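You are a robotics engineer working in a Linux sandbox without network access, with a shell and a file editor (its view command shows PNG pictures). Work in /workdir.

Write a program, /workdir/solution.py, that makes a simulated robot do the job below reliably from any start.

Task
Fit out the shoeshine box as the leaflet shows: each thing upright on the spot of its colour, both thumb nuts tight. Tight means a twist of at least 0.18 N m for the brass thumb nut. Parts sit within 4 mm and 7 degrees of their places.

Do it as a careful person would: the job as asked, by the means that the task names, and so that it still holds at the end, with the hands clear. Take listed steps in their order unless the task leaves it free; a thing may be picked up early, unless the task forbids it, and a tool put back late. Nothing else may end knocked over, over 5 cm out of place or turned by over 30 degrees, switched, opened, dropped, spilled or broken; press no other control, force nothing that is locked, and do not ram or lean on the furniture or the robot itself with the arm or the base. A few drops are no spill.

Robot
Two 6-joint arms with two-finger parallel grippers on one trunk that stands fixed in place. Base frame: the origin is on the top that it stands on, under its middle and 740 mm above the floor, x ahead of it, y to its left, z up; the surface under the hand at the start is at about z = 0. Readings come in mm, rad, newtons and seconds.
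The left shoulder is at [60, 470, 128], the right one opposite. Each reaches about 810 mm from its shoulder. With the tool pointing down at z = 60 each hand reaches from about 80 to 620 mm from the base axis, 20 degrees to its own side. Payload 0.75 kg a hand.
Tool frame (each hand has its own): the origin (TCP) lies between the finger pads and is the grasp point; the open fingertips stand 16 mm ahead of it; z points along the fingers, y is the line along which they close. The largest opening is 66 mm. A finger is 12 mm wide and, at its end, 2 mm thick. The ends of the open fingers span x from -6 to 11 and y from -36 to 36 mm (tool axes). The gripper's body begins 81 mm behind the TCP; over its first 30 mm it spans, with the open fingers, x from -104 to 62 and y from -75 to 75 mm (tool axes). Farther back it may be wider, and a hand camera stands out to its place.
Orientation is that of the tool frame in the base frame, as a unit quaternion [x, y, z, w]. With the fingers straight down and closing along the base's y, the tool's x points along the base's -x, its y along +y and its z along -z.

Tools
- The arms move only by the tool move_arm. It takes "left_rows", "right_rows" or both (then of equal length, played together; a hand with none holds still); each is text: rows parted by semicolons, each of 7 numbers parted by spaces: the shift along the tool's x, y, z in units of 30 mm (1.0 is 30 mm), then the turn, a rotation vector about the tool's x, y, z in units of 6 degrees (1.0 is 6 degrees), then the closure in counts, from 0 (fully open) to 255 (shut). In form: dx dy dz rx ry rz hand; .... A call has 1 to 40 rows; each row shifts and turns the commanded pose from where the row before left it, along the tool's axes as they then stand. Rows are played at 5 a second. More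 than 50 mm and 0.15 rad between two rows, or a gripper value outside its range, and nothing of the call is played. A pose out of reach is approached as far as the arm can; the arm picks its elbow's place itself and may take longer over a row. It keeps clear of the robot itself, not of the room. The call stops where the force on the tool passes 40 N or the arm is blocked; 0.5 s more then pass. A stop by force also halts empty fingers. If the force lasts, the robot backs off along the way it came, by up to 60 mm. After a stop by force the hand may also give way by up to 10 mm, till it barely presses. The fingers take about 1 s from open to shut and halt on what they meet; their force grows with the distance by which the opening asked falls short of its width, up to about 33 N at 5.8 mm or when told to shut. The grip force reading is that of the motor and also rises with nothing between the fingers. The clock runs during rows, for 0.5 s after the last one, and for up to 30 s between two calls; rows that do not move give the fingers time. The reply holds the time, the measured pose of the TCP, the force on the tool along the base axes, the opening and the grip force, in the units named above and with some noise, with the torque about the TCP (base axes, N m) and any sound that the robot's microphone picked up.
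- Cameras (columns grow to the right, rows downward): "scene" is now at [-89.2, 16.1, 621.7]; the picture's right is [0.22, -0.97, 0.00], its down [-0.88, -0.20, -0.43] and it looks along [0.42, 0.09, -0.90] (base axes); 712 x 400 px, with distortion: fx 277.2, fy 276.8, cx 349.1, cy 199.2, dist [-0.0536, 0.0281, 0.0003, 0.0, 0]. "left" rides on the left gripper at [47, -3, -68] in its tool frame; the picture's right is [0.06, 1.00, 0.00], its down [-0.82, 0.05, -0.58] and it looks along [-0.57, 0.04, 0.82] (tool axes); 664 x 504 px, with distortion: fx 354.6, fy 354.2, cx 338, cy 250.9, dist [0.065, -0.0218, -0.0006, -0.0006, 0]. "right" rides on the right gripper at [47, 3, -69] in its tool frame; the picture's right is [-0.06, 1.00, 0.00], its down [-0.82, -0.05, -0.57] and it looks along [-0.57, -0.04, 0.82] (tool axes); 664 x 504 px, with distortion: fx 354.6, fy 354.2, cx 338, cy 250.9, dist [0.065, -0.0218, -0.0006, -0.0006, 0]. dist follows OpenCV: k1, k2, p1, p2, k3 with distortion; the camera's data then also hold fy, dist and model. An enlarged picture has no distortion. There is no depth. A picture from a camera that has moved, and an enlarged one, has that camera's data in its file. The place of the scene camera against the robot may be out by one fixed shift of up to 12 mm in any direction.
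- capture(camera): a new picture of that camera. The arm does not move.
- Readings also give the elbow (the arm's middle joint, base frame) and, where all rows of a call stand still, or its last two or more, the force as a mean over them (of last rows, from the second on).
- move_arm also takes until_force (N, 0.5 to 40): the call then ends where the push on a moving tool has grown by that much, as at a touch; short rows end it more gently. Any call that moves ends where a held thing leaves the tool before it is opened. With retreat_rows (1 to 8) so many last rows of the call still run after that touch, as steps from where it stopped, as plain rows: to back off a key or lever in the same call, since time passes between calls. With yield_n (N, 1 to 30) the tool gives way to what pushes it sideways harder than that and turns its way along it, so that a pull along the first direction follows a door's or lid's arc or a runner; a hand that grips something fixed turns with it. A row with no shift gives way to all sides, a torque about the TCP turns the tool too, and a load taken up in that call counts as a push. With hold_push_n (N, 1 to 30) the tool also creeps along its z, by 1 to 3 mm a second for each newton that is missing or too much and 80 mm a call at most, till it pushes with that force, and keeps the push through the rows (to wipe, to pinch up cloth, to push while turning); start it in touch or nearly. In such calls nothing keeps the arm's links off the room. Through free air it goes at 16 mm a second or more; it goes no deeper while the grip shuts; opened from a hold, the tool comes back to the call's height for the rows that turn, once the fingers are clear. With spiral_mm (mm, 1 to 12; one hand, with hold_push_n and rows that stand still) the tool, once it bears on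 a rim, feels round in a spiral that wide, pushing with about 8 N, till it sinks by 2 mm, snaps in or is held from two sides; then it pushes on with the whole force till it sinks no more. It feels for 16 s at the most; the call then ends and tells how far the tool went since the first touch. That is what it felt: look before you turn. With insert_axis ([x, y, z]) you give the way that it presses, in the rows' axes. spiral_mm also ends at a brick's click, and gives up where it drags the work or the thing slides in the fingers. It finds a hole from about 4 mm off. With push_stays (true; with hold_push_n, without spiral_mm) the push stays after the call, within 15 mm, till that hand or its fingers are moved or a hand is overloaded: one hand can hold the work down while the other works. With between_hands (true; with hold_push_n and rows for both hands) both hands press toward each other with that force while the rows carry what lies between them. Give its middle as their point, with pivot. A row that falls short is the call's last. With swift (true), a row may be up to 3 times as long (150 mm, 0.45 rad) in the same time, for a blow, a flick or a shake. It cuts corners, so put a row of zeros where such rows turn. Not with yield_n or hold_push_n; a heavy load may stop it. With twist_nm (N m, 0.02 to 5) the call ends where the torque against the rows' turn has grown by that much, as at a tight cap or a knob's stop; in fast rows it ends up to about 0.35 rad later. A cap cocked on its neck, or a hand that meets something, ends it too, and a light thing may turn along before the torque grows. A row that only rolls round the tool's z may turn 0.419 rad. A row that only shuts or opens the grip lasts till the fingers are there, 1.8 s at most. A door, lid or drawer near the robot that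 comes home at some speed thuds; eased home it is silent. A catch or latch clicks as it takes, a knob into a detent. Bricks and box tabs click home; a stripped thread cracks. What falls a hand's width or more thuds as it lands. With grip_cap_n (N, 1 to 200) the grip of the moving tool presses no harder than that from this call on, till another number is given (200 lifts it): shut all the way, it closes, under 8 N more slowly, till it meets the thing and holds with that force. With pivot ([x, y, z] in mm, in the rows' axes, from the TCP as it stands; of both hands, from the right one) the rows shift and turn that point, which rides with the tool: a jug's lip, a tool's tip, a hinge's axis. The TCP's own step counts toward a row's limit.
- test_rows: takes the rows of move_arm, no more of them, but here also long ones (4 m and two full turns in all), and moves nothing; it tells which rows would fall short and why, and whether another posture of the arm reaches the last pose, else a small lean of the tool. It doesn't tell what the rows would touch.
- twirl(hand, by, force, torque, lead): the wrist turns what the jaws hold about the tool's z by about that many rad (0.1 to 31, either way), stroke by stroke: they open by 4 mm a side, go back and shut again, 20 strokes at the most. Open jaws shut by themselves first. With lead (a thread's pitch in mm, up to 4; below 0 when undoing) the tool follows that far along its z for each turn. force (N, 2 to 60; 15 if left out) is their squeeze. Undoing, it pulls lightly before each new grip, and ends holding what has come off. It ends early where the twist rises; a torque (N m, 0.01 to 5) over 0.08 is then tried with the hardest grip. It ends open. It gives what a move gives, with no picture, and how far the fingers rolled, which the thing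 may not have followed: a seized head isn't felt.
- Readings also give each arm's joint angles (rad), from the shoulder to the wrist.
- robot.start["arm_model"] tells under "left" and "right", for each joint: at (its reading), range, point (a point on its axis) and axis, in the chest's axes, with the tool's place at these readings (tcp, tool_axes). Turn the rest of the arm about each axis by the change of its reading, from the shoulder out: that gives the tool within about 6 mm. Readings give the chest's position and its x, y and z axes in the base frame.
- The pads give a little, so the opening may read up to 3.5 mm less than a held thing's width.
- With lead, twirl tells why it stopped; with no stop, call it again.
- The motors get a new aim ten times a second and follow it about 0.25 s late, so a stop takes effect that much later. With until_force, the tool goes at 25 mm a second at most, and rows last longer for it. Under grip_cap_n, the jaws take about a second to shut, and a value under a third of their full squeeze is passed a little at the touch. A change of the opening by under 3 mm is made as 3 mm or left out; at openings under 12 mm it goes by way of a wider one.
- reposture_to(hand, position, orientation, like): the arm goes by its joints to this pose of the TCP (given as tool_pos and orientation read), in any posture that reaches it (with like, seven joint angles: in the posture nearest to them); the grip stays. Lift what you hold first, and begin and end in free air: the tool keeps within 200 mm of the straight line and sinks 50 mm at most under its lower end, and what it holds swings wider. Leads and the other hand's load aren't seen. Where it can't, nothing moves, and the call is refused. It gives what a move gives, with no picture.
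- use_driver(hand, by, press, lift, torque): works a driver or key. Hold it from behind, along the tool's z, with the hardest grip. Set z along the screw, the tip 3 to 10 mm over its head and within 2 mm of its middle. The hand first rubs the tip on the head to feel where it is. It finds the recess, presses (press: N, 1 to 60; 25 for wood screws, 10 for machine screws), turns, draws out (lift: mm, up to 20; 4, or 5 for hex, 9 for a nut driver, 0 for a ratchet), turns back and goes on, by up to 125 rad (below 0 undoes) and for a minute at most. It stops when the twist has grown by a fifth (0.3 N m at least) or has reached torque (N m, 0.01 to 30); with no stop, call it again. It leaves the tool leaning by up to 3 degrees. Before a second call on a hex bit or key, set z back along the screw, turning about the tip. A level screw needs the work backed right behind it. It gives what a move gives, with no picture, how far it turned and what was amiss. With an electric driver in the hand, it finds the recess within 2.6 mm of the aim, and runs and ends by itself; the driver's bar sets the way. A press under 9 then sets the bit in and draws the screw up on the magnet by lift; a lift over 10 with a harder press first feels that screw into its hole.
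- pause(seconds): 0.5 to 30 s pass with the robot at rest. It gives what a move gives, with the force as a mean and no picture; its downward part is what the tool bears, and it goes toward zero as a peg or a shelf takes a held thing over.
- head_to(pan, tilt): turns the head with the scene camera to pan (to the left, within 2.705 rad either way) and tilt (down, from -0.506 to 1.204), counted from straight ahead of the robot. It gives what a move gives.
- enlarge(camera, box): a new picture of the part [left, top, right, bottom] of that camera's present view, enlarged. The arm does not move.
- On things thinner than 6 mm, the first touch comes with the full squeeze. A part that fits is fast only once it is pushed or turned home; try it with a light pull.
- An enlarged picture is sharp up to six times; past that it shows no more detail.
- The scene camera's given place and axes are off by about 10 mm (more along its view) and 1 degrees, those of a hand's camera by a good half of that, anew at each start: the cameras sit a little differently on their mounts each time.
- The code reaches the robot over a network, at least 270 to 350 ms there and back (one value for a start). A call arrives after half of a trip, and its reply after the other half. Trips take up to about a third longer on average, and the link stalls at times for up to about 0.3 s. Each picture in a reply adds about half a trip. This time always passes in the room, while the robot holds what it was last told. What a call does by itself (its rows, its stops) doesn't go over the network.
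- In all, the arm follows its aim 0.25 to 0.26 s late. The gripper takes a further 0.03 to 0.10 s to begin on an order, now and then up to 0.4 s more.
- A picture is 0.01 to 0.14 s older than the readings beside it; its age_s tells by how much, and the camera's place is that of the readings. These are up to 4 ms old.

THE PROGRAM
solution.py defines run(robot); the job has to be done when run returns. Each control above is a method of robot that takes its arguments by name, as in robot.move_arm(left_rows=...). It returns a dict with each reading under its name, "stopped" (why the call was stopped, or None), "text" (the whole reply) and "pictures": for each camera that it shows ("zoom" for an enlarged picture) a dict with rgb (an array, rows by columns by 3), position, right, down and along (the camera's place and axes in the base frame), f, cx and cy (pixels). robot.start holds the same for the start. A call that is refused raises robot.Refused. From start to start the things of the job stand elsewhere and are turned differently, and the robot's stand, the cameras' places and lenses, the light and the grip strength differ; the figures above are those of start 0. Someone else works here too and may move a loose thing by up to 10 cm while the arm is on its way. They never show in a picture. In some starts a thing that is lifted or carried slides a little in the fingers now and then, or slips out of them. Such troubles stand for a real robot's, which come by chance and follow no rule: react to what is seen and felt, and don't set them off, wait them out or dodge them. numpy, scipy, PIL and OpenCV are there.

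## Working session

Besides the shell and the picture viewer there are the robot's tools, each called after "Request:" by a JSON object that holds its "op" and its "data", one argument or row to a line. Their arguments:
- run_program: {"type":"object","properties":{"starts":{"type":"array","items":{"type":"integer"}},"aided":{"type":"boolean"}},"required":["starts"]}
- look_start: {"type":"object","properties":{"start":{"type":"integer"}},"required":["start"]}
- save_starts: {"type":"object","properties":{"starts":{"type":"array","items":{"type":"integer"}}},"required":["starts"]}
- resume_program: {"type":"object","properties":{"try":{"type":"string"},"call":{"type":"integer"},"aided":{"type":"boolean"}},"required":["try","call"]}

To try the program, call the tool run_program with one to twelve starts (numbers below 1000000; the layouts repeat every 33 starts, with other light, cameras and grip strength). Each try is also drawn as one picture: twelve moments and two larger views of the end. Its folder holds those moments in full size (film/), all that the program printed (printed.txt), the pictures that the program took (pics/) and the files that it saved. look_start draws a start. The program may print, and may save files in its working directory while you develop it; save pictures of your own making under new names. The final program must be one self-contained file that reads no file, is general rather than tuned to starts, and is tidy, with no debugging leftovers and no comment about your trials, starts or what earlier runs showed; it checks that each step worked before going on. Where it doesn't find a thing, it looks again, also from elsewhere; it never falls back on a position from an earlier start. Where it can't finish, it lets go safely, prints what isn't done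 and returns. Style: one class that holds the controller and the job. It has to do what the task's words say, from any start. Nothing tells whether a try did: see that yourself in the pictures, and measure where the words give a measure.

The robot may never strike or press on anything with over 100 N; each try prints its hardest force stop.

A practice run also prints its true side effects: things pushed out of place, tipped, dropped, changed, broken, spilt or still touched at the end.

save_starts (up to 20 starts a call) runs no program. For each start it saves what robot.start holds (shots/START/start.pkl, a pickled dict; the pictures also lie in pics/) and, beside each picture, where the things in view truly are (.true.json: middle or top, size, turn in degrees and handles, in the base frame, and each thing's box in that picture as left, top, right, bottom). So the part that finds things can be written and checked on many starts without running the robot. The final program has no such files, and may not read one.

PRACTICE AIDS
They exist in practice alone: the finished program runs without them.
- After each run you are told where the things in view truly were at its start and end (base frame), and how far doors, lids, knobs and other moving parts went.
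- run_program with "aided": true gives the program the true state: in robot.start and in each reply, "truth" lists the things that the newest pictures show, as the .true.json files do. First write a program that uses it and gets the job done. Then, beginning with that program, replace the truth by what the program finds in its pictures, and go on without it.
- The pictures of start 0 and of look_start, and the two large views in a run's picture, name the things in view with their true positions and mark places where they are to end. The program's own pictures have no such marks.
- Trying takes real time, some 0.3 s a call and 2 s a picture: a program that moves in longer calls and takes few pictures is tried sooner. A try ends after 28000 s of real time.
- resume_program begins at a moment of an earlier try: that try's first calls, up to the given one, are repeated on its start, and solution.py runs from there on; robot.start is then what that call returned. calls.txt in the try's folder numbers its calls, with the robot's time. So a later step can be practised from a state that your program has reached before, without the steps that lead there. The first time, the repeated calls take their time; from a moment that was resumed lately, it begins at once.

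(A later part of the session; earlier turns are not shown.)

```bash
cd /workdir/src; cat p4_control.py
```

```text
# ---------------------------------------------------------------------------- the job

ROW_UNITS = np.array([30, 30, 30] + [math.radians(6)] * 3)
ARM_DOUBT = np.array([0.03] * 6 + [0.008] * 4 + [3] * 3 + [0.01] * 3 + [5] * 3 + [0.012] * 3)
FIRM = (0.1, 0.1, 0.1, 0.001, 0.001, 0.001)
IN_SLOT = (1, 0.5, 0.1, 0.01, 0.002, 0.006)
NUDGED = (5, 5, 0, 0, 0, 0.03)
GRIPPED = (1, 0.7, 1, 0.025, 0.04, 0.02)
CREEP = (0.3, 0.2, 0.3, 0.003, 0.02, 0.003)
SLID = ((2.5, 0.5, 2.5, 0.01, 0.08, 0.01), (7, 1, 7, 0.03, 0.2, 0.03))
TURNED = (12, 1, 12, 0.03, 0.5, 0.03)
UPSET = ((4, 4, 0, 0, 0, 0.02), (4, 4, 8, 0.08, 0.08, 0.02))
SLANT = 0.45  # The long divider comes in turned by this much, to pass the posts.
PITCH, STROKE, TIGHT, WRIST_FRICTION = 1.25, 5.4, 0.18, 0.08


class Trouble(Exception):
    """A step did not go as planned."""


class ShoeshineJob:
    """Controls both arms and works through the leaflet."""

    def __init__(self, robot):
        self.robot = robot
        start = robot.start
        sizes = dict(jitter=6, scene=6, left=22, right=22)
        names = list(KINDS) + [hand + " fingers" for hand in HANDS]
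        sizes.update(dict.fromkeys(names, 6))
        ends = np.cumsum(list(sizes.values()))
        self.slot = {name: np.arange(end - sizes[name], end) for name, end in zip(sizes, ends)}
        self.state, self.doubt = np.zeros(ends[-1]), np.zeros((ends[-1], ends[-1]))
        self.things, self.arms, self.done = {}, {}, []
        self.missing, self.handled, self.failures = set(PLAINEST_FIRST), set(), Counter()
        self.edges, self.overview = np.array([640, 560]), None
        self.forget("scene", (10, 10, 14, 0.015, 0.015, 0.015))
        for name in PLAINEST_FIRST:
            self.note(name, None, np.eye(4), FIRM)
        for name, seat in IN_HOLDER.items():
            self.note(name, "holder", seat, IN_SLOT)
        for hand in HANDS:
            tool = self.read_pose(start, hand)
            self.arms[hand] = SimpleNamespace(
                shoulder=np.add(start["arm_model"][hand]["point"][1], start["chest position"]),
                mount=inverse(tool) @ camera_pose(start["pictures"][hand]),
                aim=tool, goal=tool, bias=np.zeros(6), closure=0, in_step=True,
                joints=None, opening=None, held=None, origin=None)
            self.forget(hand, ARM_DOUBT)
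            self.note(hand + " fingers", hand, np.eye(4), FIRM)
        self.read(start)

    # ------------------------------------------------------------------------ what is where

    def forget(self, name, spread):
        slot = self.slot[name]
        self.state[slot] = self.doubt[slot] = self.doubt[:, slot] = 0
        self.doubt[slot, slot] = np.square(spread)

    def loosen(self, name, spread):
        """Allows for an unseen shift and turn; for a held thing, along and about the pads."""
        slot = self.slot[name]
        moves = np.eye(len(slot)) * spread
        if name in KINDS and self.things[name].parent in HANDS:
            pads = inverse(self.things[name].pose) @ PADS
            moves = np.array([untwist(pads @ twist(1e-3 * move) @ inverse(pads)) * 1e3
                              for move in moves])
        self.doubt[np.ix_(slot, slot)] += moves.T @ moves

    def note(self, name, parent, pose, spread):
        """Notes a thing's pose in a hand, in the box or, with no parent, on the table."""
        self.things[name] = SimpleNamespace(parent=parent, pose=pose)
        self.forget(name, spread)

    def hand_over(self, name, parent):
        """Notes that a thing now rides with another parent, from where it is."""
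        self.note(name, parent, inverse(self.where(parent)) @ self.where(name), FIRM)

    def where(self, name, state=None):
        """The true pose of a thing or a tool."""
        state = self.state if state is None else state
        if name is None:
            return np.eye(4)
        if name in HANDS:
            return self.frames(name, self.arms[name].joints, state)[2]
        thing = self.things[name]
        return self.where(thing.parent, state) @ thing.pose @ twist(state[self.slot[name]])

    def solids(self, name):
        if name in KINDS:
            return KINDS[name].solids
        return finger_solids(round(self.arms[self.things[name].parent].opening, 1))

    def riders(self, name):
        """The things that stand in the holder or the box, with their poses there."""
        return {other: thing.pose @ twist(self.state[self.slot[other]])
                for other, thing in self.things.items()
                if thing.parent == name and other not in self.missing}

    def frames(self, hand, joints, state=None):
        """The true frames of an arm's links when its joints read so."""
        errors = (self.state if state is None else state)[self.slot[hand]]
        base = shift(*self.arms[hand].shoulder) @ twist(errors[10:16])
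        return [base @ link for link in links((0, 0, 0), joints + joint_errors(errors, joints))]

    def solve(self, hand, tool):
        """The joint readings at which the tool truly has this pose; None if out of reach."""
        errors = self.state[self.slot[hand]]
        base = shift(*self.arms[hand].shoulder) @ twist(errors[10:16])
        true = joints_for(np.zeros(3), inverse(base) @ tool)
        joints = true - joint_errors(errors, true - errors[:6])
        return joints if (joints > LOWEST).all() and (joints < HIGHEST).all() else None

    def bodies(self, without=(), state=None):
        """All known things and the robot, as (pose, solids)."""
        gone = self.missing | set(without) & set(HANDS)
        bodies = [(self.where(name, state), self.solids(name)) for name, thing in self.things.items()
                  if name not in without and not gone & {name, thing.parent}]
        for hand, arm in self.arms.items():
            bodies.append((shift(*arm.shoulder[:2]), ARM_BASE))
            if hand not in without:
                bodies += zip(self.frames(hand, arm.joints, state), (LINK, LINK, HAND_BODY))
        return bodies + [(np.eye(4), POLE)]

    # ------------------------------------------------------------------------ looking

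    def snap(self, camera, around=None):
        """A new view; with around, one that is enlarged on these points."""
        if around is None:
            reply = self.robot.capture(camera=camera)
        else:
            wide = self.overview
            pixels = project(wide, apply(inverse(self.eye(wide)), around))
            size = np.array(wide.rgb.shape[1::-1])
            half = np.clip((np.ptp(pixels, axis=0) / size).max() * 0.55, 0.09, 0.49) * size
            middle = np.clip((pixels.min(0) + pixels.max(0)) / 2, half, size - half - 1)
            box = np.r_[middle - half, middle + half].round().astype(int).tolist()
            reply = self.robot.enlarge(camera=camera, box=box)
        view = make_view(camera, next(iter(reply["pictures"].values())))
        self.forget("jitter", (0.1, 0.1, 0.1, 0.0004, 0.0004, 0.0004))
        if camera in HANDS:
            arm = self.arms[camera]
            arm.joints = joints_for(arm.shoulder, view.pose @ inverse(arm.mount))
            self.loosen(camera, 0.004 * ARM_DOUBT)
        return view

    def eye(self, view, state=None):
        """The true pose of the camera that took the latest view."""
        state = self.state if state is None else state
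        errors = state[self.slot[view.camera]][-6:] + state[self.slot["jitter"]]
        if view.camera in HANDS:
            return self.where(view.camera, state) @ self.arms[view.camera].mount @ twist(errors)
        return view.pose @ twist(errors)

    def seen(self, view, name):
        """A thing's pose before a camera, and how that changes with each number of the state."""
        pose = inverse(self.eye(view)) @ self.where(name)
        chain = {"jitter", view.camera, name, self.things[name].parent} - {None}
        slope = np.zeros((6, len(self.state)))
        for index in np.concatenate([self.slot[link] for link in chain]):
            state = self.state.copy()
            state[index] += 1e-5
            slope[:, index] = untwist(inverse(self.eye(view, state) @ pose)
                                      @ self.where(name, state)) / 1e-5
        return pose, slope

    def fit(self, view, name):
        """Fits a thing's edges in a view, without taking the result in."""
        def others(move):
            state = self.state + gain @ move
            back = inverse(self.eye(view, state))
            return [(back @ pose, solids) for pose, solids in self.bodies([name, *riders], state)]

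        riders = self.riders(name) if name == "holder" else {}
        solids = self.solids(name) + [moved(body, pose) for rider, pose in riders.items()
                                      for body in self.solids(rider)]
        pose, slope = self.seen(view, name)
        prior = slope @ self.doubt @ slope.T
        gain = self.doubt @ slope.T @ np.linalg.inv(prior)
        fit = track(view, pose, solids, prior, others)
        if fit:
            fit.change, fit.gained = gain @ fit.move, gain @ (prior - fit.covariance) @ gain.T
            fit.merit = fit.share - 0.1 * max(0, fit.surprise - 3.5)
        return fit

    def measure(self, view, name, *spreads):
        """Takes in what a view tells of a thing: True if seen, False if missed, None if hidden.

        spreads tell how far it may have shifted unnoticed; that is believed if it fits better.
        """
        before, best = self.doubt, None
        for spread in (0, *spreads):
            self.doubt = before.copy()
            self.loosen(name, spread)
            fit = self.fit(view, name)
            if fit is None and best is None:
                break
            if fit and (best is None or fit.merit > best.merit + 0.05 + 4 / len(fit.edges.found)):
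                best, best.doubt = fit, self.doubt
            if best.merit > 0.9:
                break
        self.doubt = before
        if best is None or best.merit < 0.6:
            return best and False
        self.state += best.change
        self.doubt = (best.doubt - (best.gained + best.gained.T) / 2
                      + np.diag((0.02 * best.change) ** 2))
        return True

    def outline(self, *names):
        return np.vstack([apply(self.where(name), body.corners)
                          for name in names for body in self.solids(name)])

    def zoom(self, *names):
        return self.snap("scene", self.outline(*names))

    # ------------------------------------------------------------------------ finding

    def backdrop(self, view):
        """A view's tints, and for each pixel the depth of what is known to be there."""
        back = inverse(self.eye(view))
        bodies = [(back @ pose, solids) for pose, solids in self.bodies()]
        size = view.rgb.shape[1::-1]
        coarse = np.indices(np.add(size, 2) // 3).T * 3 + 1
        depth = cast(view, bodies, coarse.reshape(-1, 2))[0].reshape(coarse.shape[:2])
        depth = depth.astype(np.float32).repeat(3, 0).repeat(3, 1)[:size[1], :size[0]] * view.valid
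        table = list(product(range(0, 700, 12), range(-540, 580, 12), [0]))
        table = project(view, apply(back, table))
        return tints(view, table[sample(depth, table[None])[0] > 9e5]), depth

    def find_edges(self, view):
        """Sees where the table ends against the bluer wall, ahead and on the left."""
        tint, depth = self.backdrop(view)
        for axis, out, along in ((0, range(580, 860, 4), range(-540, 540, 10)),
                                 (1, range(500, 800, 4), range(150, 640, 5))):
            points = [[(a, b, 0) if axis == 0 else (b, a, 0) for b in along] for a in out]
            pixels = project(view, apply(inverse(self.eye(view)), points))
            blue = np.clip(sample(tint, pixels) @ (-1, 1, 0), 0, 0.1)
            free = sample(depth, pixels) > 9e5
            steps = ((blue[6:] - blue[:-6]) * free[6:] * free[:-6]).sum(1)
            if steps.max() > 0.5:
                self.edges[axis] = out[steps.argmax() + 3]

    def candidates(self, view, name):
        """The free places on the table at which a view shows the colours of a missing thing."""
        tint, depth = self.backdrop(view)
        back = inverse(self.eye(view))
        taken = height_maps(self.bodies(HANDS), self.edges + 60)[0][::2, ::2] > 3
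        grid = MAP_CORNER + 2 * MAP_CELL * np.indices(taken.shape[::-1]).T
        taken |= ((grid < (TABLE_NEAR, self.edges[1] - TABLE_WIDTH)) | (grid > self.edges + 60)).any(2)

        @lru_cache(maxsize=None)
        def shows(colour, z):
            seen = apply(back, np.dstack([grid, np.full(taken.shape, z)]))
            pixels = project(view, seen)
            behind = sample(depth, pixels)
            trust = (behind > seen[..., 2] - 5) * (seen[..., 2] > 20) * np.where(behind > 9e5, 1, 0.5)
            return 0.25 + trust * (likeness(sample(tint, pixels), colour) - 0.25)

        riders = self.riders(name)
        marks = [(colour, apply(pose, inside), apply(pose, np.reshape(outside, (-1, 3))))
                 for member, pose in {name: np.eye(4), **riders}.items()
                 for colour, inside, outside in KINDS[member].marks]
        return best_places(marks, 1 if riders else len(KINDS[name].turns), shows, taken)

    def suppose(self, view, name, pose):
        """Notes a thing near a pose: known across the camera's ray, and so only as well as that."""
        rough = not KINDS[name].round
        self.missing.discard(name)
        self.note(name, None, pose, (300, 300, 0.1, 0.002, 0.002, 0.001 + 0.04 * rough))
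        seen, slope = self.seen(view, name)
        across = np.c_[np.eye(2), -seen[:2, 3] / seen[2, 3]] @ seen[:3, :3] @ slope[:3]
        link = across @ self.doubt
        self.doubt = self.doubt - link.T @ np.linalg.solve(
            link @ across.T + (3.5 + 1.5 * rough) ** 2 * np.eye(2), link)

    def find_in_seats(self, view, name):
        """Searches the seats and slots in which a thing may have come to stand."""
        for parent, seat in self.berths(name):
            self.note(name, parent, seat, UPSET[1])
            close = self.zoom(name) if view.camera == "scene" else view
            fit = self.fit(close, name)
            if fit and fit.merit > 0.72 and len(fit.edges.found) > 30:
                self.missing.discard(name)
                return self.measure(close, name)
        return False

    def find(self, view, name):
        """Searches a view for a missing thing: by its colours first, then by its edges."""
        if name in self.handled and self.find_in_seats(view, name):
            return
        state, doubt, best = self.state, self.doubt, None
        places = self.candidates(view, name)
        for score, pose in places:
            if best and score < places[0][0] - 0.15:
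                break
            self.state, self.doubt = state.copy(), doubt.copy()
            self.suppose(view, name, pose)
            close = self.zoom(name) if view.camera == "scene" else view
            fit = self.fit(close, name)
            if fit and fit.merit > max(0.6, 1.25 - score) and (not best or fit.merit + score > best[0]):
                best = fit.merit + score, pose, close
        self.state, self.doubt = state, doubt
        self.missing.add(name)
        if best:
            self.suppose(view, name, best[1])
            self.measure(best[2], name)

    def look_for_missing(self, view):
        for _ in range(2):
            count = len(self.missing)
            for name in sorted(self.missing, key=[*PLAINEST_FIRST, *IN_HOLDER].index):
                self.find(view, name)
            if len(self.missing) == count:
                break

    def take_stock(self):
        """Checks from the head that all on the table still stands there, and finds what doesn't."""
        view = self.overview = self.snap("scene")
        for name in PLAINEST_FIRST:
            if name not in self.missing and self.things[name].parent is None:
                fit = self.fit(view, name)
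                if fit and fit.merit < 0.6 and self.measure(self.zoom(name), name, NUDGED) is False:
                    self.missing.add(name)
        self.look_for_missing(view)

    def review(self):
        """Checks from the head that the things done are still in their seats."""
        view = self.zoom("box")
        self.measure(view, "box", NUDGED)
        for name in list(self.done):
            fit = self.fit(view, name)
            if fit and fit.merit < 0.6 and self.measure(view, name, *UPSET) and not self.is_seated(name):
                self.done.remove(name)

    # ------------------------------------------------------------------------ moving

    @staticmethod
    def read_pose(reply, hand):
        pose = shift(*reply[hand + "_tool_pos"])
        pose[:3, :3] = Rotation.from_quat(reply[hand + "_orientation"]).as_matrix()
        return pose

    def read(self, reply):
        self.reply = reply
        for hand, arm in self.arms.items():
            arm.joints = joints_for(arm.shoulder, self.read_pose(reply, hand))
            arm.opening = reply[hand + "_opening"]

    def resync(self, hand):
        """After a stop, or a row that fell short, the robot aims at about where the tool is."""
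        arm = self.arms[hand]
        arm.aim = arm.goal = self.read_pose(self.reply, hand)
        arm.bias, arm.in_step = np.zeros(6), False

    def fall_in(self, hand):
        """Tells the robot its aim outright, since rows only add to whatever aim it has."""
        arm = self.arms[hand]
        with suppress(self.robot.Refused):
            self.read(self.robot.reposture_to(
                hand=hand, position=arm.aim[:3, 3].tolist(), like=self.reply[hand + "_joint angles"],
                orientation=Rotation.from_matrix(arm.aim[:3, :3]).as_quat().tolist()))
            arm.in_step = not self.reply["stopped"]

    def send(self, hand, aims, **options):
        """Plays these aims as rows; False if the robot stopped on the way."""
        arm, rows = self.arms[hand], []
        for aim in aims:
            way = untwist(inverse(arm.aim) @ aim)
            rolls = np.abs(way / ROW_UNITS)[:5].max() < 2e-4
            count = int(max(np.linalg.norm(way[:3]) / 45,
                            np.linalg.norm(way[3:]) / (0.41 if rolls else 0.14))) + 1
            for left in range(count, 0, -1):
                row = (untwist(inverse(arm.aim) @ aim) / left / ROW_UNITS).round(4)
                row[:5] *= not rolls
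                arm.aim = arm.aim @ twist(row * ROW_UNITS)
                rows.append(" ".join(f"{value:.4f}" for value in row) + f" {arm.closure}")
        for first in range(0, len(rows), 40):
            self.read(self.robot.move_arm(**{hand + "_rows": ";".join(rows[first:first + 40])},
                                          **options))
            if self.reply["stopped"] or "out of reach" in self.reply["text"]:
                self.resync(hand)
                return False
        return True

    def play(self, hand, path):
        """Moves through these joint readings, aiming beside them by the arm's present bias."""
        arm = self.arms[hand]
        goals = [links(arm.shoulder, joints)[2] for joints in path + path[-1:]]
        arm.goal = goals[-1]
        return self.send(hand, [shift(*goal[:3, 3]) @ twist(arm.bias) @ shift(*-goal[:3, 3]) @ goal
                                for goal in goals])

    def go(self, hand, path):
        if not self.play(hand, path):
            raise Trouble(f"the {hand} hand fell short: {self.reply['stopped'] or 'out of reach'}")

    def correct(self, hand, gain=1.0, height=True):
        """Adds to the bias what sag and friction have kept the tool short of its last goal."""
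        arm = self.arms[hand]
        now = links(arm.shoulder, arm.joints)[2]
        miss = np.r_[arm.goal[:3, 3] - now[:3, 3], 0.8 * untwist(arm.goal @ inverse(now))[3:]]
        miss[2] *= 0.8 * height
        limit = np.array([7, 7, 22, 0.035, 0.035, 0.035])
        arm.bias = np.clip(arm.bias + gain * miss, -limit, limit)

    def reach(self, hand, tool):
        joints = self.solve(hand, tool)
        if joints is None:
            raise Trouble(f"the {hand} arm cannot reach")
        return joints

    def line(self, hand, start, end, pace):
        """The joint readings along a straight line between two tool poses."""
        way = untwist(inverse(start) @ end)
        count = int(max(np.linalg.norm(way[:3]), 250 * np.linalg.norm(way[3:])) / pace) + 1
        return [self.reach(hand, slerp(start, end, (k + 1) / count)) for k in range(count)]

    def glide(self, hand, tool, pace=10.0):
        self.go(hand, self.line(hand, self.where(hand), tool, pace))

    def error(self, hand, tool):
        """How far the fingertips, or the thing they hold, are beside and above their place."""
        held = self.arms[hand].held
        now = self.where(hand)
        points = (apply(inverse(now) @ self.where(held), KINDS[held].skin) if held
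                  else apply(FINGERTIP, [(0, -25, 0), (0, 25, 0)]))
        miss = apply(now, points) - apply(tool, points)
        return np.hypot(miss[:, 0], miss[:, 1]).max(), miss[:, 2].mean()

    def push(self, hand):
        """The force with which the tool bears on what is under it."""
        return self.reply[hand + "_contact_force"][2]

    def lead(self, hand, tool):
        """How far above a pose the last goal lay."""
        arm = self.arms[hand]
        return self.error(hand, tool)[1] + arm.goal[2, 3] - links(arm.shoulder, arm.joints)[2][2, 3]

    def circling(self, hand, tool, height, sway=1.0, pace=0.3):
        """A path down onto a pose in small circles, which undo friction in joints and contacts."""
        waist, count = turn(z=self.arms[hand].joints[0]), max(12, int(height / pace))
        path = []
        for k in range(1, count + 1):
            size, left = sway * min(1, k / 3, (count - k) / 7), count - k
            aside = apply(waist, (1.6 * size * math.sin(1.3 * left),
                                  2.6 * size * math.sin(0.95 * left), height * left / count))
            path.append(self.reach(hand, shift(*tool[:3, 3] + aside)
                                   @ turn(z=0.012 * size * math.sin(0.7 * left))
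                                   @ shift(*-tool[:3, 3]) @ tool))
        return path

    def shuffle(self, hand, tool, sway=1.0, pace=0.3):
        """Circles down onto a pose in short spells, until the tool is there or bears on something."""
        bearing, asked = max(self.push(hand), 1) + 3, self.lead(hand, tool)
        while self.error(hand, tool)[1] > 2 and self.push(hand) < bearing and asked > -12:
            step = min(self.error(hand, tool)[1], 7)
            asked -= step
            self.go(hand, self.circling(hand, shift(z=asked) @ tool, step, sway, pace))
            self.correct(hand, 0.6, height=False)

    def align(self, hand, tool, beside, above=2.5):
        """Comes down onto a pose, better aimed each time, until the tool rests there."""
        for attempt in range(6):
            self.correct(hand, 1 if attempt < 2 else 0.6)
            way = self.line(hand, self.where(hand), shift(z=8) @ tool, 10)
            self.go(hand, way + self.circling(hand, tool, 8, pace=0.65))
            miss = self.error(hand, tool)
            if max(miss[0] / beside, abs(miss[1]) / above) < 1 + attempt / 5:
                break
        self.correct(hand, 0.5)

    def lower(self, hand, tool, steer=0.5, slack=0.8):
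        """Goes straight down to a pose in short moves; False if something holds the tool up."""
        height, stalled = self.error(hand, tool)[1], 0
        asked = min(height, self.lead(hand, tool))
        while height > slack:
            force = self.push(hand)
            if force > 20 or stalled > (3 if height < 1.8 else 8 if force > 9 else 16):
                return height < 1.8
            self.correct(hand, steer, height=False)
            step = max(1.5, min(0.6 * height, 5 if stalled else 12)) + (height - asked > 1.5)
            start, asked = shift(z=asked) @ tool, asked - step
            if not self.play(hand, self.line(hand, start, shift(z=asked) @ tool, 4)):
                return False
            sunk, height = height - self.error(hand, tool)[1], self.error(hand, tool)[1]
            stalled = stalled + step - sunk if sunk < 0.3 * step else 0
        return True

    def spin(self, hand, angle, pace=0.4, **options):
        """Turns the last joint alone by this angle; False if the turn was stopped."""
        arm, count = self.arms[hand], math.ceil(abs(angle) / pace)
        arm.goal = arm.goal @ turn(z=angle)
        return self.send(hand, [arm.aim @ turn(z=angle * (k + 1) / count) for k in range(count)],
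                         **options)

    def set_opening(self, hand, opening, wait=True):
        arm = self.arms[hand]
        arm.closure = int(np.interp(opening, *CLOSURES))
        if wait:
            self.send(hand, [arm.aim] * 2)
```

```bash
cd /workdir/src; cat p5_plan.py
```

```text
    # ------------------------------------------------------------------------ planning

    def ground(self, hand, *without):
        return height_maps(self.bodies((hand, *without)), self.edges)

    def room(self, hand, joints, ground, opening, load=None, floor=1):
        """The margin that arm, hand and load keep from everything at these joints."""
        upper, fore, tool = self.frames(hand, joints)
        shoulder = self.arms[hand].shoulder
        if math.dist(tool[:2, 3], shoulder[:2]) < 280:
            x, y, z = apply(links(shoulder * (0, 0, 1), joints)[2], hand_skin(round(opening))).T
            if (np.hypot(x, y) < np.interp(z, *KEEP_OUT)).any():
                return 0
        points = [apply(upper, UPPER_ARM_BACK), apply(fore, FOREARM_UNDERSIDE),
                  apply(tool, hand_skin(round(opening)))]
        if load is not None:
            points.append(apply(tool, load))
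        return clearance(ground, np.vstack(points), floor)

    def raised(self, hand, joints, height):
        """A path that lifts the tool straight up and, at the end of its reach, from the shoulder."""
        tool, path = self.frames(hand, joints)[2], [joints]
        count = math.ceil(height / 20)
        for k in range(1, count + 1):
            step = self.solve(hand, shift(z=height * k / count) @ tool)
            if step is None or np.abs(step - path[-1]).max() > 0.2:
                step = path[-1] - (0, height / count / 520, 0, 0, 0, 0)
            path.append(step)
        return path

    @staticmethod
    def sweep(start, end):
        count = int(np.linalg.norm((end - start) * LEVERS) / 32) + 1
        return [start + (end - start) * (k + 1) / count for k in range(count)]

    def route(self, hand, goal, opening, margin):
        """A clear path of joint readings: up, across, if need be drawn in or out, and down."""
        arm = self.arms[hand]
        ground, load = self.ground(hand), None
        if arm.held:
            load = apply(inverse(self.where(hand)) @ self.where(arm.held), KINDS[arm.held].skin)

        def clear(path, least):
            return all(self.room(hand, joints, ground, opening, load, 2 * least - 8) >= least
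                       for joints in path)

        def climbs(joints):
            least = min(self.room(hand, joints, ground, opening, load), 4)
            paths = [self.raised(hand, joints, height) for height in (0, 30, 60, 100, 140, 190, 250)]
            return [path for path in paths if clear(path[-1:], margin) and clear(path[1:], least)]

        pairs = sorted(product(climbs(arm.joints), climbs(goal)),
                       key=lambda pair: len(pair[0]) + len(pair[1]))
        for drawn, (up, down) in product((0, 0.3, -0.3, 0.6), pairs):
            inward = np.array([0, -drawn, drawn, 0, 0, 0])
            corners = [up[-1]] + [up[-1] + inward, down[-1] + inward] * (drawn != 0) + [down[-1]]
            across = [joints for start, end in zip(corners, corners[1:])
                      for joints in self.sweep(start, np.clip(end, LOWEST, HIGHEST))]
            if clear(across[len(across) // 2:][:1], margin) and clear(across, margin):
                return up[1:] + up[-1:] + across + down[::-1]
        return None

    def way_to(self, hand, tool, margins=(40, 26, 14, 8)):
        """The path to a pose that keeps the widest of these margins; None if there is none."""
        arm, goal = self.arms[hand], self.solve(hand, tool)
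        opening = max(arm.opening, np.interp(-arm.closure, np.negative(CLOSURES[1]), CLOSURES[0]))
        paths = (self.route(hand, goal, opening, margin) for margin in margins if goal is not None)
        return next(filter(None, paths), None)

    def follow(self, hand, path):
        """Takes the hand along a path; if it is held up there, back the way it came."""
        arm = self.arms[hand]
        if path is None:
            raise Trouble(f"the {hand} hand has no clear way")
        if not arm.in_step:
            self.fall_in(hand)
        arm.bias = np.zeros(6)
        if not self.play(hand, path):
            reached = np.linalg.norm((path - arm.joints) * LEVERS, axis=1).argmin()
            self.play(hand, path[reached::-1])
            raise Trouble(f"the {hand} arm was held up on its way")

    def travel(self, hand, tool, margins=(40, 26, 14, 8)):
        self.follow(hand, self.way_to(hand, tool, margins))

    def facing(self, hand, place, yaw=0.0, lean=0.0):
        """The tool's turn, fingers down, leaning toward a heading counted from the shoulder's."""
        x, y = np.subtract(place[:2], self.arms[hand].shoulder[:2])
        return turn(z=math.atan2(y, x) + yaw) @ turn(y=np.pi - lean)

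    def viewpoint(self, hand, place, facing, distance, ground, margin=14):
        """The nearest clear tool pose, so turned, that has this place in the hand's picture."""
        sight = self.arms[hand].mount @ turn(x=0.15)
        for back in range(distance, distance + 160, 20):
            tool = shift(*place) @ facing @ shift(*-apply(sight, (0, 0, back)))
            joints = self.solve(hand, tool)
            if joints is not None and self.room(hand, joints, ground, 66) >= margin:
                return tool
        return None

    def park(self, hand):
        side = np.sign(self.arms[hand].shoulder[1])
        place = self.arms[hand].shoulder + (250, -20 * side, 160)
        tool = shift(*place) @ self.facing(hand, place)
        if np.linalg.norm(self.where(hand)[:3, 3] - place) > 40:
            self.travel(hand, tool)

    def strain(self, hand, tool, ground, opening, rise):
        """How awkward a tool pose is that has to be reached from rise above it."""
        low = self.solve(hand, tool)
        high = None if low is None else self.solve(hand, shift(z=rise) @ tool)
        room = 0 if high is None else self.room(hand, low, ground, opening)
        if not room or not self.room(hand, high, ground, opening):
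            return np.inf
        cramped = max(0, (175 - math.dist(tool[:2, 3], self.arms[hand].shoulder[:2])) / 3,
                      115 - math.hypot(*tool[:2, 3]))
        play = min(np.min([low, high] - LOWEST), np.min(HIGHEST - [low, high]))
        return (9 / room ** 2 + (cramped / 8) ** 2 + 0.015 / play ** 2
                + 10 * max(0, 0.9 - min(low[2], high[2])) ** 2
                + 1.5 * (np.pi - tilt_of(tool)) ** 2 + 0.03 * low[5] ** 2 + 0.3 * low[3] ** 2)

    def strains(self, hand, name, pose, grasp, ground, seating):
        """The strain with which a grasp serves a thing at a pose, for each turn that is alike."""
        sort = KINDS[name]
        opening = sort.width + (7 if seating else 12)
        rise = sort.gates[0] + 20 if seating else max(sort.top - sort.tip + 24, 36)
        return [self.strain(hand, pose @ spin @ grasp, ground, opening, rise) for spin in sort.turns]

    def vacant(self, name, parent, seats):
        """Those of these seats in the box or the holder that no thing of this sort has taken."""
        taken = [pose[:3, 3] for other, pose in self.riders(parent).items()
                 if other != name and (parent == "holder" or KINDS[other] is KINDS[name])]
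        return [(parent, seat) for seat in seats
                if all(np.linalg.norm(seat[:3, 3] - place) > 15 for place in taken)]

    def berths(self, name):
        """The free seats in the box and, for a divider, the free slots in the holder."""
        slots = self.vacant(name, "holder", IN_HOLDER.values()) if name in IN_HOLDER else []
        return [place for place in slots + self.vacant(name, "box", KINDS[name].seats)
                if place[0] not in self.missing]

    def home(self, name):
        """The thing's seat. Of two, the right one is filled first, by way of the left if need be."""
        seats = self.vacant(name, "box", KINDS[name].seats)
        if self.on_stud(name):
            return min(seats, key=lambda place: np.linalg.norm(place[1] - self.in_box(name)))
        first = max if KINDS[name] is NUT else min
        return first(seats, key=lambda place: (self.where("box") @ place[1])[1, 3])

    def on_stud(self, name):
        return KINDS[name] is NUT and self.things[name].parent == "box"

    def stops(self, name):
        """Where a thing may be set down in between: a slot, or table room that both arms reach."""
        sort = KINDS[name]
        if name in IN_HOLDER:
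            return self.berths(name)
        maps, spots = height_maps(self.bodies((name, *HANDS)), self.edges), []
        for x, y, yaw in product(range(110, 480, 20), range(-300, 320, 20),
                                 (0,) if sort.round else (0, 0.8, 1.6, 2.4)):
            pose = shift(x, y) @ turn(z=yaw)
            room = clearance(maps, apply(pose, sort.skin), -1)
            if room >= 14:
                spots.append((math.hypot(x - 60, 470 + abs(y)) - 6 * room, pose))
        chosen = []
        for _, pose in sorted(spots, key=lambda spot: spot[0]):
            if all(np.linalg.norm(pose[:2, 3] - other[:2, 3]) > 50 for other in chosen):
                chosen.append(pose)
        return [(None, pose) for pose in chosen[:6]]

    def plan(self, name):
        """Chooses hand and grasp for a thing, and whether it goes to its seat or to a stop first."""
        sort, home = KINDS[name], self.home(name)
        ground = height_maps(self.bodies((name, *HANDS)), self.edges)
        ways = list(product(HANDS, range(len(sort.grasps))))
        leans = np.array([np.pi - tilt_of(sort.grasps[k]) for _, k in ways])
        levers = np.array([sort.grasps[k][0, 3] * (not sort.round) for _, k in ways])
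        extra = (levers / 90) ** 2 + [1.5 * self.failures[name, hand, k] for hand, k in ways]

        def survey(pose, seating):
            return np.array([self.strains(hand, name, pose, sort.grasps[k], ground, seating)
                             for hand, k in ways])

        takes = survey(self.where(name), False)
        puts = (survey(self.where("box") @ home[1], True).min(1) + extra
                + 30 * leans * (sort is NUT) + (levers / 80) ** 6)
        costs, stops = takes.min(1) + puts, []
        detours = np.full(len(ways), np.inf)
        for parent, seat in self.stops(name) if costs.min() > 2.5 and not self.on_stud(name) else ():
            there = survey(self.where(parent) @ seat, parent == "box").min(1)
            stops.append((parent, seat, (there + puts).min()))
            detours = np.minimum(detours, takes.min(1) + there + extra + stops[-1][2] + 1)
        direct = costs.min() <= detours.min()
        costs = costs if direct else detours
        hand, k = ways[costs.argmin()]
        return SimpleNamespace(
            name=name, hand=hand, way=k, direct=direct, places=[(*home, 0)] if direct else stops,
            cost=costs.min(), grasp=sort.turns[takes[costs.argmin()].argmin()] @ sort.grasps[k])
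```

```bash
cd /workdir/src; cat p6_job.py p9_run.py
```

```text
    # ------------------------------------------------------------------------ handling

    def inspect(self, hand, name, spreads=(), facing=None):
        """Looks at a thing from close by, if need be from a second side; gives what measure gives."""
        place, parent = apply(self.where(name), (0, 0, KINDS[name].top / 2)), self.things[name].parent
        ground, looks = self.ground(hand), []
        facings = [self.facing(hand, place, yaw, lean) for yaw, lean
                   in ((0, 0.1), (0, 0.35), (0.9, 0.3), (-0.9, 0.3), (0, -0.25), (0, 0.6))]
        self.set_opening(hand, 66, wait=False)
        for turned in facings if facing is None else [facing] + facings:
            tool = self.viewpoint(hand, place, turned, 190, ground)
            path = tool is not None and self.way_to(hand, tool)
            if path:
                self.follow(hand, path)
                view = self.snap(hand)
                if parent:
                    self.loosen(parent, (0.4, 0.4, 0, 0, 0, 0.002))
                    self.measure(view, parent, NUDGED)
                looks.append(self.measure(view, name, *spreads))
                if looks[-1] or len(looks) > 1:
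                    break
        return True if True in looks else False if False in looks else None

    def lose(self, name):
        """Notes that a thing, or the holder that it stood in, has to be looked for."""
        parent = self.things[name].parent
        self.missing.add(parent if parent == "holder" else name)
        raise Trouble(f"the {name} is not where it was")

    def fetch(self, name, plan):
        """Grips a thing and lifts it."""
        hand, sort = plan.hand, KINDS[name]
        arm = self.arms[hand]
        self.loosen(self.things[name].parent or name, (2, 2, 0, 0, 0, 0.01 * (not sort.round)))
        facing = self.where(name) @ plan.grasp
        facing[:3, 3] = 0
        if self.inspect(hand, name, [NUDGED], facing) is False:
            self.lose(name)
        rise = sort.top - sort.tip + 8
        self.set_opening(hand, sort.width + 12)
        self.travel(hand, shift(z=rise + 14) @ self.where(name) @ plan.grasp, (14, 8, 4))
        self.loosen(name, (0.7, 0.7, 0.3, 0, 0, 0.003 * (not sort.round)))
        if self.measure(self.snap(hand), name, NUDGED) is False:
            self.lose(name)
        tool = self.where(name) @ plan.grasp
        self.align(hand, shift(z=rise) @ tool, 1.2)
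        if not self.lower(hand, tool):
            raise Trouble(f"the fingers met something at the {name}")
        self.set_opening(hand, 0)
        if abs(arm.opening - sort.width + 1) > 5:
            raise Trouble(f"the fingers missed the {name}")
        parent = self.things[name].parent
        arm.origin = parent, inverse(self.where(parent)) @ self.where(name)
        self.hand_over(name, hand)
        self.loosen(name, sort.give * GRIPPED)
        arm.held = name
        self.handled.add(name)
        self.glide(hand, shift(z=32) @ self.where(hand))
        self.check_hold(hand)

    def has_dropped(self, hand):
        arm = self.arms[hand]
        return arm.held is not None and arm.opening < KINDS[arm.held].width - 4.5

    def check_hold(self, hand):
        """Makes sure that the hand still has its thing, and sees how it holds it.

        So close a view tells little of a hanging thing, which is therefore taken to be where it
        was gripped unless it has clearly slid.
        """
        name = self.arms[hand].held
        sort = KINDS[name]
        if self.has_dropped(hand):
            raise Trouble(f"the {name} has slipped out")
        view = self.snap(hand)
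        before, belief = self.where(name), (self.state.copy(), self.doubt.copy())
        self.loosen(name, sort.give * CREEP)
        seen = self.measure(view, name, *sort.give * SLID)
        slide = inverse(before) @ self.where(name)
        if seen is False or tilt_of(slide) > 0.14:
            raise Trouble(f"the {name} has turned in the fingers")
        if sort.hangs and np.linalg.norm(slide[:3, 3]) < 3.5:
            self.state, self.doubt = belief
        return view

    def present(self, hand):
        """Holds a thing up to the head camera, side on, to see how it lies in the fingers."""
        name = self.arms[hand].held
        place = np.array([290, math.copysign(150, self.arms[hand].shoulder[1]), 310])
        x, y, _ = place - self.overview.pose[:3, 3]
        for side in (1, -1):
            path = self.way_to(hand, shift(*place) @ turn(z=math.atan2(y, x) + side * np.pi / 2)
                               @ turn(y=np.pi))
            if path:
                self.follow(hand, path)
                reach = np.linalg.norm(self.outline(name) - place, axis=1).max()
                view = self.snap("scene", place + 1.2 * reach * np.vstack([np.eye(3), -np.eye(3)]))
                self.measure(view, hand + " fingers")
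                self.loosen(name, SLID[0])
                if self.measure(view, name, SLID[1], TURNED):
                    self.measure(self.snap(hand), name)
                    return
        self.measure(self.snap(hand), name, *SLID, TURNED)

    def sight(self, hand, parent):
        """Measures the held thing and what it is to go into, from the hand and from the head."""
        name = self.arms[hand].held
        view = self.check_hold(hand)
        if parent is None:
            return
        self.loosen(parent, (0.4, 0.4, 0, 0, 0, 0.002))
        near = self.measure(view, parent, NUDGED)
        view = self.zoom(parent, name)
        if not self.measure(view, parent, NUDGED) and not near:
            self.missing.add(parent)
            raise Trouble(f"the {parent} is not where it was")
        if (not KINDS[name].round and self.measure(view, name) is False
                and self.measure(view, name, *SLID) is False):
            raise Trouble(f"the {name} has turned in the fingers")

    def holding_at(self, hand, pose):
        """The tool's pose at which the thing that it holds has this one."""
        return pose @ inverse(self.where(self.arms[hand].held)) @ self.where(hand)

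    def bring(self, hand, places):
        """Takes the held thing over the best (parent, seat, cost) with a clear way; gives that place."""
        arm, ground = self.arms[hand], self.ground(hand)
        sort, grasp, options = KINDS[arm.held], self.holding_at(hand, shift(z=4)), []
        for parent, seat, cost in places:
            pose = self.where(parent) @ seat
            strains = self.strains(hand, arm.held, pose, grasp, ground, parent == "box")
            for spin, strain in zip(sort.turns, strains):
                if strain + cost < np.inf:
                    swing = self.solve(hand, pose @ spin @ grasp)[5] - arm.joints[5]
                    options.append((strain + cost + abs(swing) * (grasp[0, 3] / 130) ** 2,
                                    parent, seat @ spin))
        for _, parent, seat in sorted(options, key=lambda option: option[0])[:5]:
            gate = sort.gates[0] if parent == "box" else 14
            slant = turn(z=SLANT * (arm.held == "long divider" and parent == "box"))
            for extra in (35, 20):
                over = shift(z=gate + extra) @ self.where(parent) @ seat @ slant
                path = self.way_to(hand, self.holding_at(hand, over))
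                if path:
                    self.follow(hand, path)
                    return parent, seat
        raise Trouble(f"the {arm.held} cannot be set down as it is held")

    def put(self, hand, parent, seat):
        """Sets the held thing down from just above: in the box, in the holder or on the table."""
        name = self.arms[hand].held
        sort = KINDS[name]
        gates = sort.gates if parent == "box" else (14,)
        swing = SLANT * (name == "long divider" and parent == "box")

        def target(height, yaw=0.0):
            return self.holding_at(hand, shift(z=height) @ self.where(parent) @ seat @ turn(z=yaw))

        def height():
            under = sort.skin[sort.skin[:, 2] < 0.1]
            return apply(inverse(self.where(parent) @ seat) @ self.where(name), under)[:, 2].max()

        self.sight(hand, parent)
        if parent is None or sort.round and sort is not NUT:
            self.align(hand, target(gates[0] + 6), 2)
            self.lower(hand, target(12), slack=2)
            self.sight(hand, parent)
            self.align(hand, target(1.7), 1 if parent else 3, 1.3)
            self.lower(hand, target(0), 0, 3)
            return
        self.align(hand, target(gates[0] + 7 + 20 * swing, 0.55 * swing), 0.8)
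        if swing:
            self.glide(hand, target(gates[0] + 7), 5)
        for attempt in range(5):
            self.sight(hand, parent)
            for gate in gates:
                self.shuffle(hand, target(gate - 6), 1 + 0.15 * attempt)
                self.sight(hand, parent)
                if height() > gate - 2:
                    break
            else:
                if sort is not NUT:
                    self.shuffle(hand, target(2), 0.7, 1)
                    self.lower(hand, target(0), 0, 0.3)
                return
            self.glide(hand, shift(z=gates[0] + 14 - height()) @ self.where(hand), 5)
            self.sight(hand, parent)
            self.align(hand, target(gates[0] + 7), 0.8)
        raise Trouble(f"the {name} does not go in")

    def release(self, hand, parent, seat):
        """Lets go of a thing, which is taken to come to rest upright, and lifts the hand clear."""
        arm = self.arms[hand]
        name, arm.held = arm.held, None
        sort = KINDS[name]
        rest = level(inverse(self.where(parent)) @ self.where(name), seat[2, 3])
        self.note(name, parent, rest, (1.5, 1.5, 0.2, 0.003, 0.003, 0.015))
        self.set_opening(hand, sort.width + 8)
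        self.play(hand, self.raised(hand, arm.joints, sort.top - sort.tip + 20)[1:])

    def regrip(self, hand, name):
        """Opens, turns the wrist far back and takes a nut on its stud afresh."""
        self.set_opening(hand, 44)
        self.spin(hand, -STROKE / 2 - self.arms[hand].joints[5])
        self.loosen("box", (1, 1, 0, 0, 0, 0.005))
        self.loosen(name, (0, 0, 1, 0, 0, 0))
        view = self.snap(hand)
        self.measure(view, "box", NUDGED)
        seen = self.measure(view, name, (0, 0, 4, 0, 0, 0))
        tool = (shift(*apply(self.where(name), (0, 0, 6 + FINGERTIP[2, 3])))
                @ turn(z=yaw_of(self.where(hand) @ turn(y=np.pi))) @ turn(y=np.pi))
        beside, above = self.error(hand, tool)
        if not seen or beside > 9 and above < 12:
            raise Trouble(f"the {name} is not between the fingers")
        self.align(hand, tool, 1.5)
        self.set_opening(hand, 0)
        if abs(self.arms[hand].opening - NUT.width + 1) > 5:
            raise Trouble(f"the fingers missed the {name}")
        self.play(hand, [self.reach(hand, shift(z=-1.5) @ tool)])

    def bears_twist(self, hand):
        """Turns on little by little; True as soon as the nut steadily bears the twist asked for."""
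        twists = [0.0]
        while len(twists) < 24 and min(twists[-2:]) < TIGHT + WRIST_FRICTION:
            self.spin(hand, 0.06 if twists[-1] < TIGHT + WRIST_FRICTION else 0.01)
            twists.append(self.robot.pause(seconds=0.5)[hand + "_moment"][2])
        return min(twists[-2:]) >= TIGHT + WRIST_FRICTION

    def tighten(self, hand, name, seat):
        """Runs a nut down its stud stroke by stroke, slowly at the end, until it is tight."""
        arm = self.arms[hand]
        arm.held = None
        height = self.in_box(name)[2, 3] - BAR_TOP
        self.note(name, "box", shift(z=height) @ seat, (0.3, 0.3, 1.5, 0.005, 0.005, 0.001))
        stopped = tight = False
        for _ in range(16):
            self.regrip(hand, name)
            height, start = self.in_box(name)[2, 3] - BAR_TOP, arm.joints[5]
            if stopped:
                tight, stopped = self.bears_twist(hand), False
                if tight:
                    break
            else:
                stopped = not self.spin(hand, STROKE / 2 - start, 0.4 if height > 3 else 0.14,
                                        twist_nm=0.15)
            self.things[name].pose[2, 3] -= PITCH * (arm.joints[5] - start) / (2 * np.pi)
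        self.set_opening(hand, 44)
        self.play(hand, self.raised(hand, arm.joints, 35)[1:])
        if not tight or height > 2.5:
            raise Trouble(f"the {name} does not get tight")

    def in_box(self, name):
        return inverse(self.where("box")) @ self.where(name)

    # ------------------------------------------------------------------------ the leaflet's steps

    def tour(self, hand, stations):
        """Takes a hand's camera to (place, yaw, lean) one by one, and looks for what is missing."""
        ground, seen = self.ground(hand), 0
        for place, yaw, lean in stations:
            tool = self.viewpoint(hand, place, self.facing(hand, place, yaw, lean), 330, ground, 26)
            if tool is not None:
                self.travel(hand, tool, (40, 26))
                view = self.snap(hand)
                self.measure(view, hand + " fingers")
                seen += "box" not in self.missing and bool(self.measure(view, "box"))
                self.look_for_missing(view)
        return seen

    def search_table(self):
        """Looks over the whole table with the hands' cameras until nothing is missing."""
        for hand, side in (("right", -1), ("left", 1)):
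            for x, y in ((230, 200), (450, 60), (480, 400), (230, 520), (90, 150)):
                if self.missing:
                    self.tour(hand, [((x, side * y, 30), 0, 0.2)])
            self.park(hand)

    def survey(self):
        """Finds the room and all things, and learns each arm's errors from views of the box."""
        for hand in HANDS:
            self.park(hand)
        self.read(self.robot.head_to(pan=0.0, tilt=1.0))
        self.take_stock()
        self.find_edges(self.overview)
        if "box" in self.missing:
            self.search_table()
        if "box" in self.missing:
            raise Trouble("the box is not to be found")
        place = apply(self.where("box"), (0, 0, 30))
        for hand in HANDS[::-1]:
            postures = ((0, 0.3), (0.9, 0.1), (0.3, -0.15), (-0.9, 0.1), (-0.4, 0.5), (0.4, 0.5))
            if self.tour(hand, [(place, yaw, lean) for yaw, lean in postures]) < 2:
                raise Trouble(f"the {hand} hand does not get the box into view")
            self.park(hand)
        self.take_stock()
        self.find_edges(self.overview)
        self.search_table()

    def is_seated(self, name):
        sort = KINDS[name]
        for seat, spin in product(sort.seats, sort.turns):
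            miss = inverse(seat @ spin) @ self.in_box(name)
            if (math.hypot(*apply(miss, (0, 0, sort.top / 2))[:2]) < 2.3
                    and np.abs(apply(miss, sort.skin) - sort.skin)[:, 2].max() < 3.5
                    and (sort.round or abs(yaw_of(miss)) < 0.09)):
                return True
        return False

    def carry(self, plan):
        """Brings a thing to its seat or to a stop; True if it is then seen to sit in its seat."""
        name, hand, (parent, seat, _) = plan.name, plan.hand, plan.places[0]
        self.park(HANDS[hand == "left"])
        if self.on_stud(name):
            self.set_opening(hand, 44, wait=False)
            self.travel(hand, shift(z=30) @ self.where(name) @ plan.grasp)
        else:
            self.fetch(name, plan)
            parent, seat = self.bring(hand, plan.places)
            self.put(hand, parent, seat)
        if KINDS[name] is NUT and plan.direct:
            self.tighten(hand, name, seat)
        else:
            self.release(hand, parent, seat)
        if self.inspect(hand, name, UPSET) is False:
            self.lose(name)
        if parent and not KINDS[name].round:
            view = self.zoom(parent, name)
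            self.measure(view, parent, NUDGED)
            self.measure(view, name, *UPSET)
        return plan.direct and self.is_seated(name)

    def set_aside(self, hand):
        """Sets the held thing down at a stop, where it came from or, failing those, straight below."""
        arm = self.arms[hand]
        name = arm.held
        self.play(hand, self.raised(hand, arm.joints, 40)[1:])
        self.take_stock()
        for attempt in range(3):
            with suppress(Trouble):
                self.present(hand)
                places = [arm.origin] if attempt == 1 else self.stops(name) + [arm.origin]
                parent, seat = self.bring(hand, [(*place, 0) for place in places])
                self.put(hand, parent, seat)
                self.release(hand, parent, seat)
                return
        with suppress(Trouble):
            self.lower(hand, shift(z=-self.outline(name)[:, 2].min()) @ self.where(hand))
        self.release(hand, None, np.eye(4))
        self.missing.add(name)

    def recover(self):
        """After trouble: sets down what a hand still holds and takes both hands out of the way."""
        for hand, arm in self.arms.items():
            if self.has_dropped(hand):
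                self.hand_over(arm.held, None)
                self.missing.add(arm.held)
                arm.held = None
            if arm.held:
                self.set_aside(hand)
            elif arm.closure:
                self.set_opening(hand, min(66, arm.opening + 6))
                self.play(hand, self.raised(hand, arm.joints, 60)[1:])
                self.set_opening(hand, 66)
        for hand in HANDS:
            self.park(hand)

    def to_do(self):
        return [name for name in STEPS if name not in self.done]

    def take_step(self):
        """Makes one attempt at the next step of the leaflet."""
        if self.to_do()[0] == "bar":
            self.recover()
        self.take_stock()
        if self.done and "bar" not in self.done and "box" not in self.missing:
            self.review()
        names = [name for name in self.to_do() if KINDS[name] is KINDS[self.to_do()[0]]]
        if self.missing & {"box", *names, *(self.things[name].parent for name in names)}:
            self.recover()
            self.search_table()
        plans = [self.plan(name) for name in names
                 if not self.missing & {"box", name, self.things[name].parent}]
        if not plans:
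            raise Trouble(f"the {names[0]} is not to be found")
        plan = min(plans, key=lambda plan: plan.cost)
        if plan.cost == np.inf:
            raise Trouble(f"no hand can bring the {plan.name} to its place")
        self.failures[plan.name, plan.hand, plan.way] += 1
        if self.carry(plan):
            self.done.append(plan.name)

    def run(self):
        attempts, surveyed = Counter(), False
        while self.to_do() and attempts[self.to_do()[0]] < 10:
            attempts[self.to_do()[0]] += 1
            try:
                if not surveyed:
                    self.survey()
                    surveyed = True
                self.take_step()
            except (Trouble, self.robot.Refused) as trouble:
                print("Setback:", trouble)
                with suppress(Trouble, self.robot.Refused):
                    self.recover()
        with suppress(Trouble, self.robot.Refused):
            self.recover()
        print("Not done: " + ", ".join(self.to_do()) if self.to_do() else "The box is fitted out.")


def run(robot):
    ShoeshineJob(robot).run()
```

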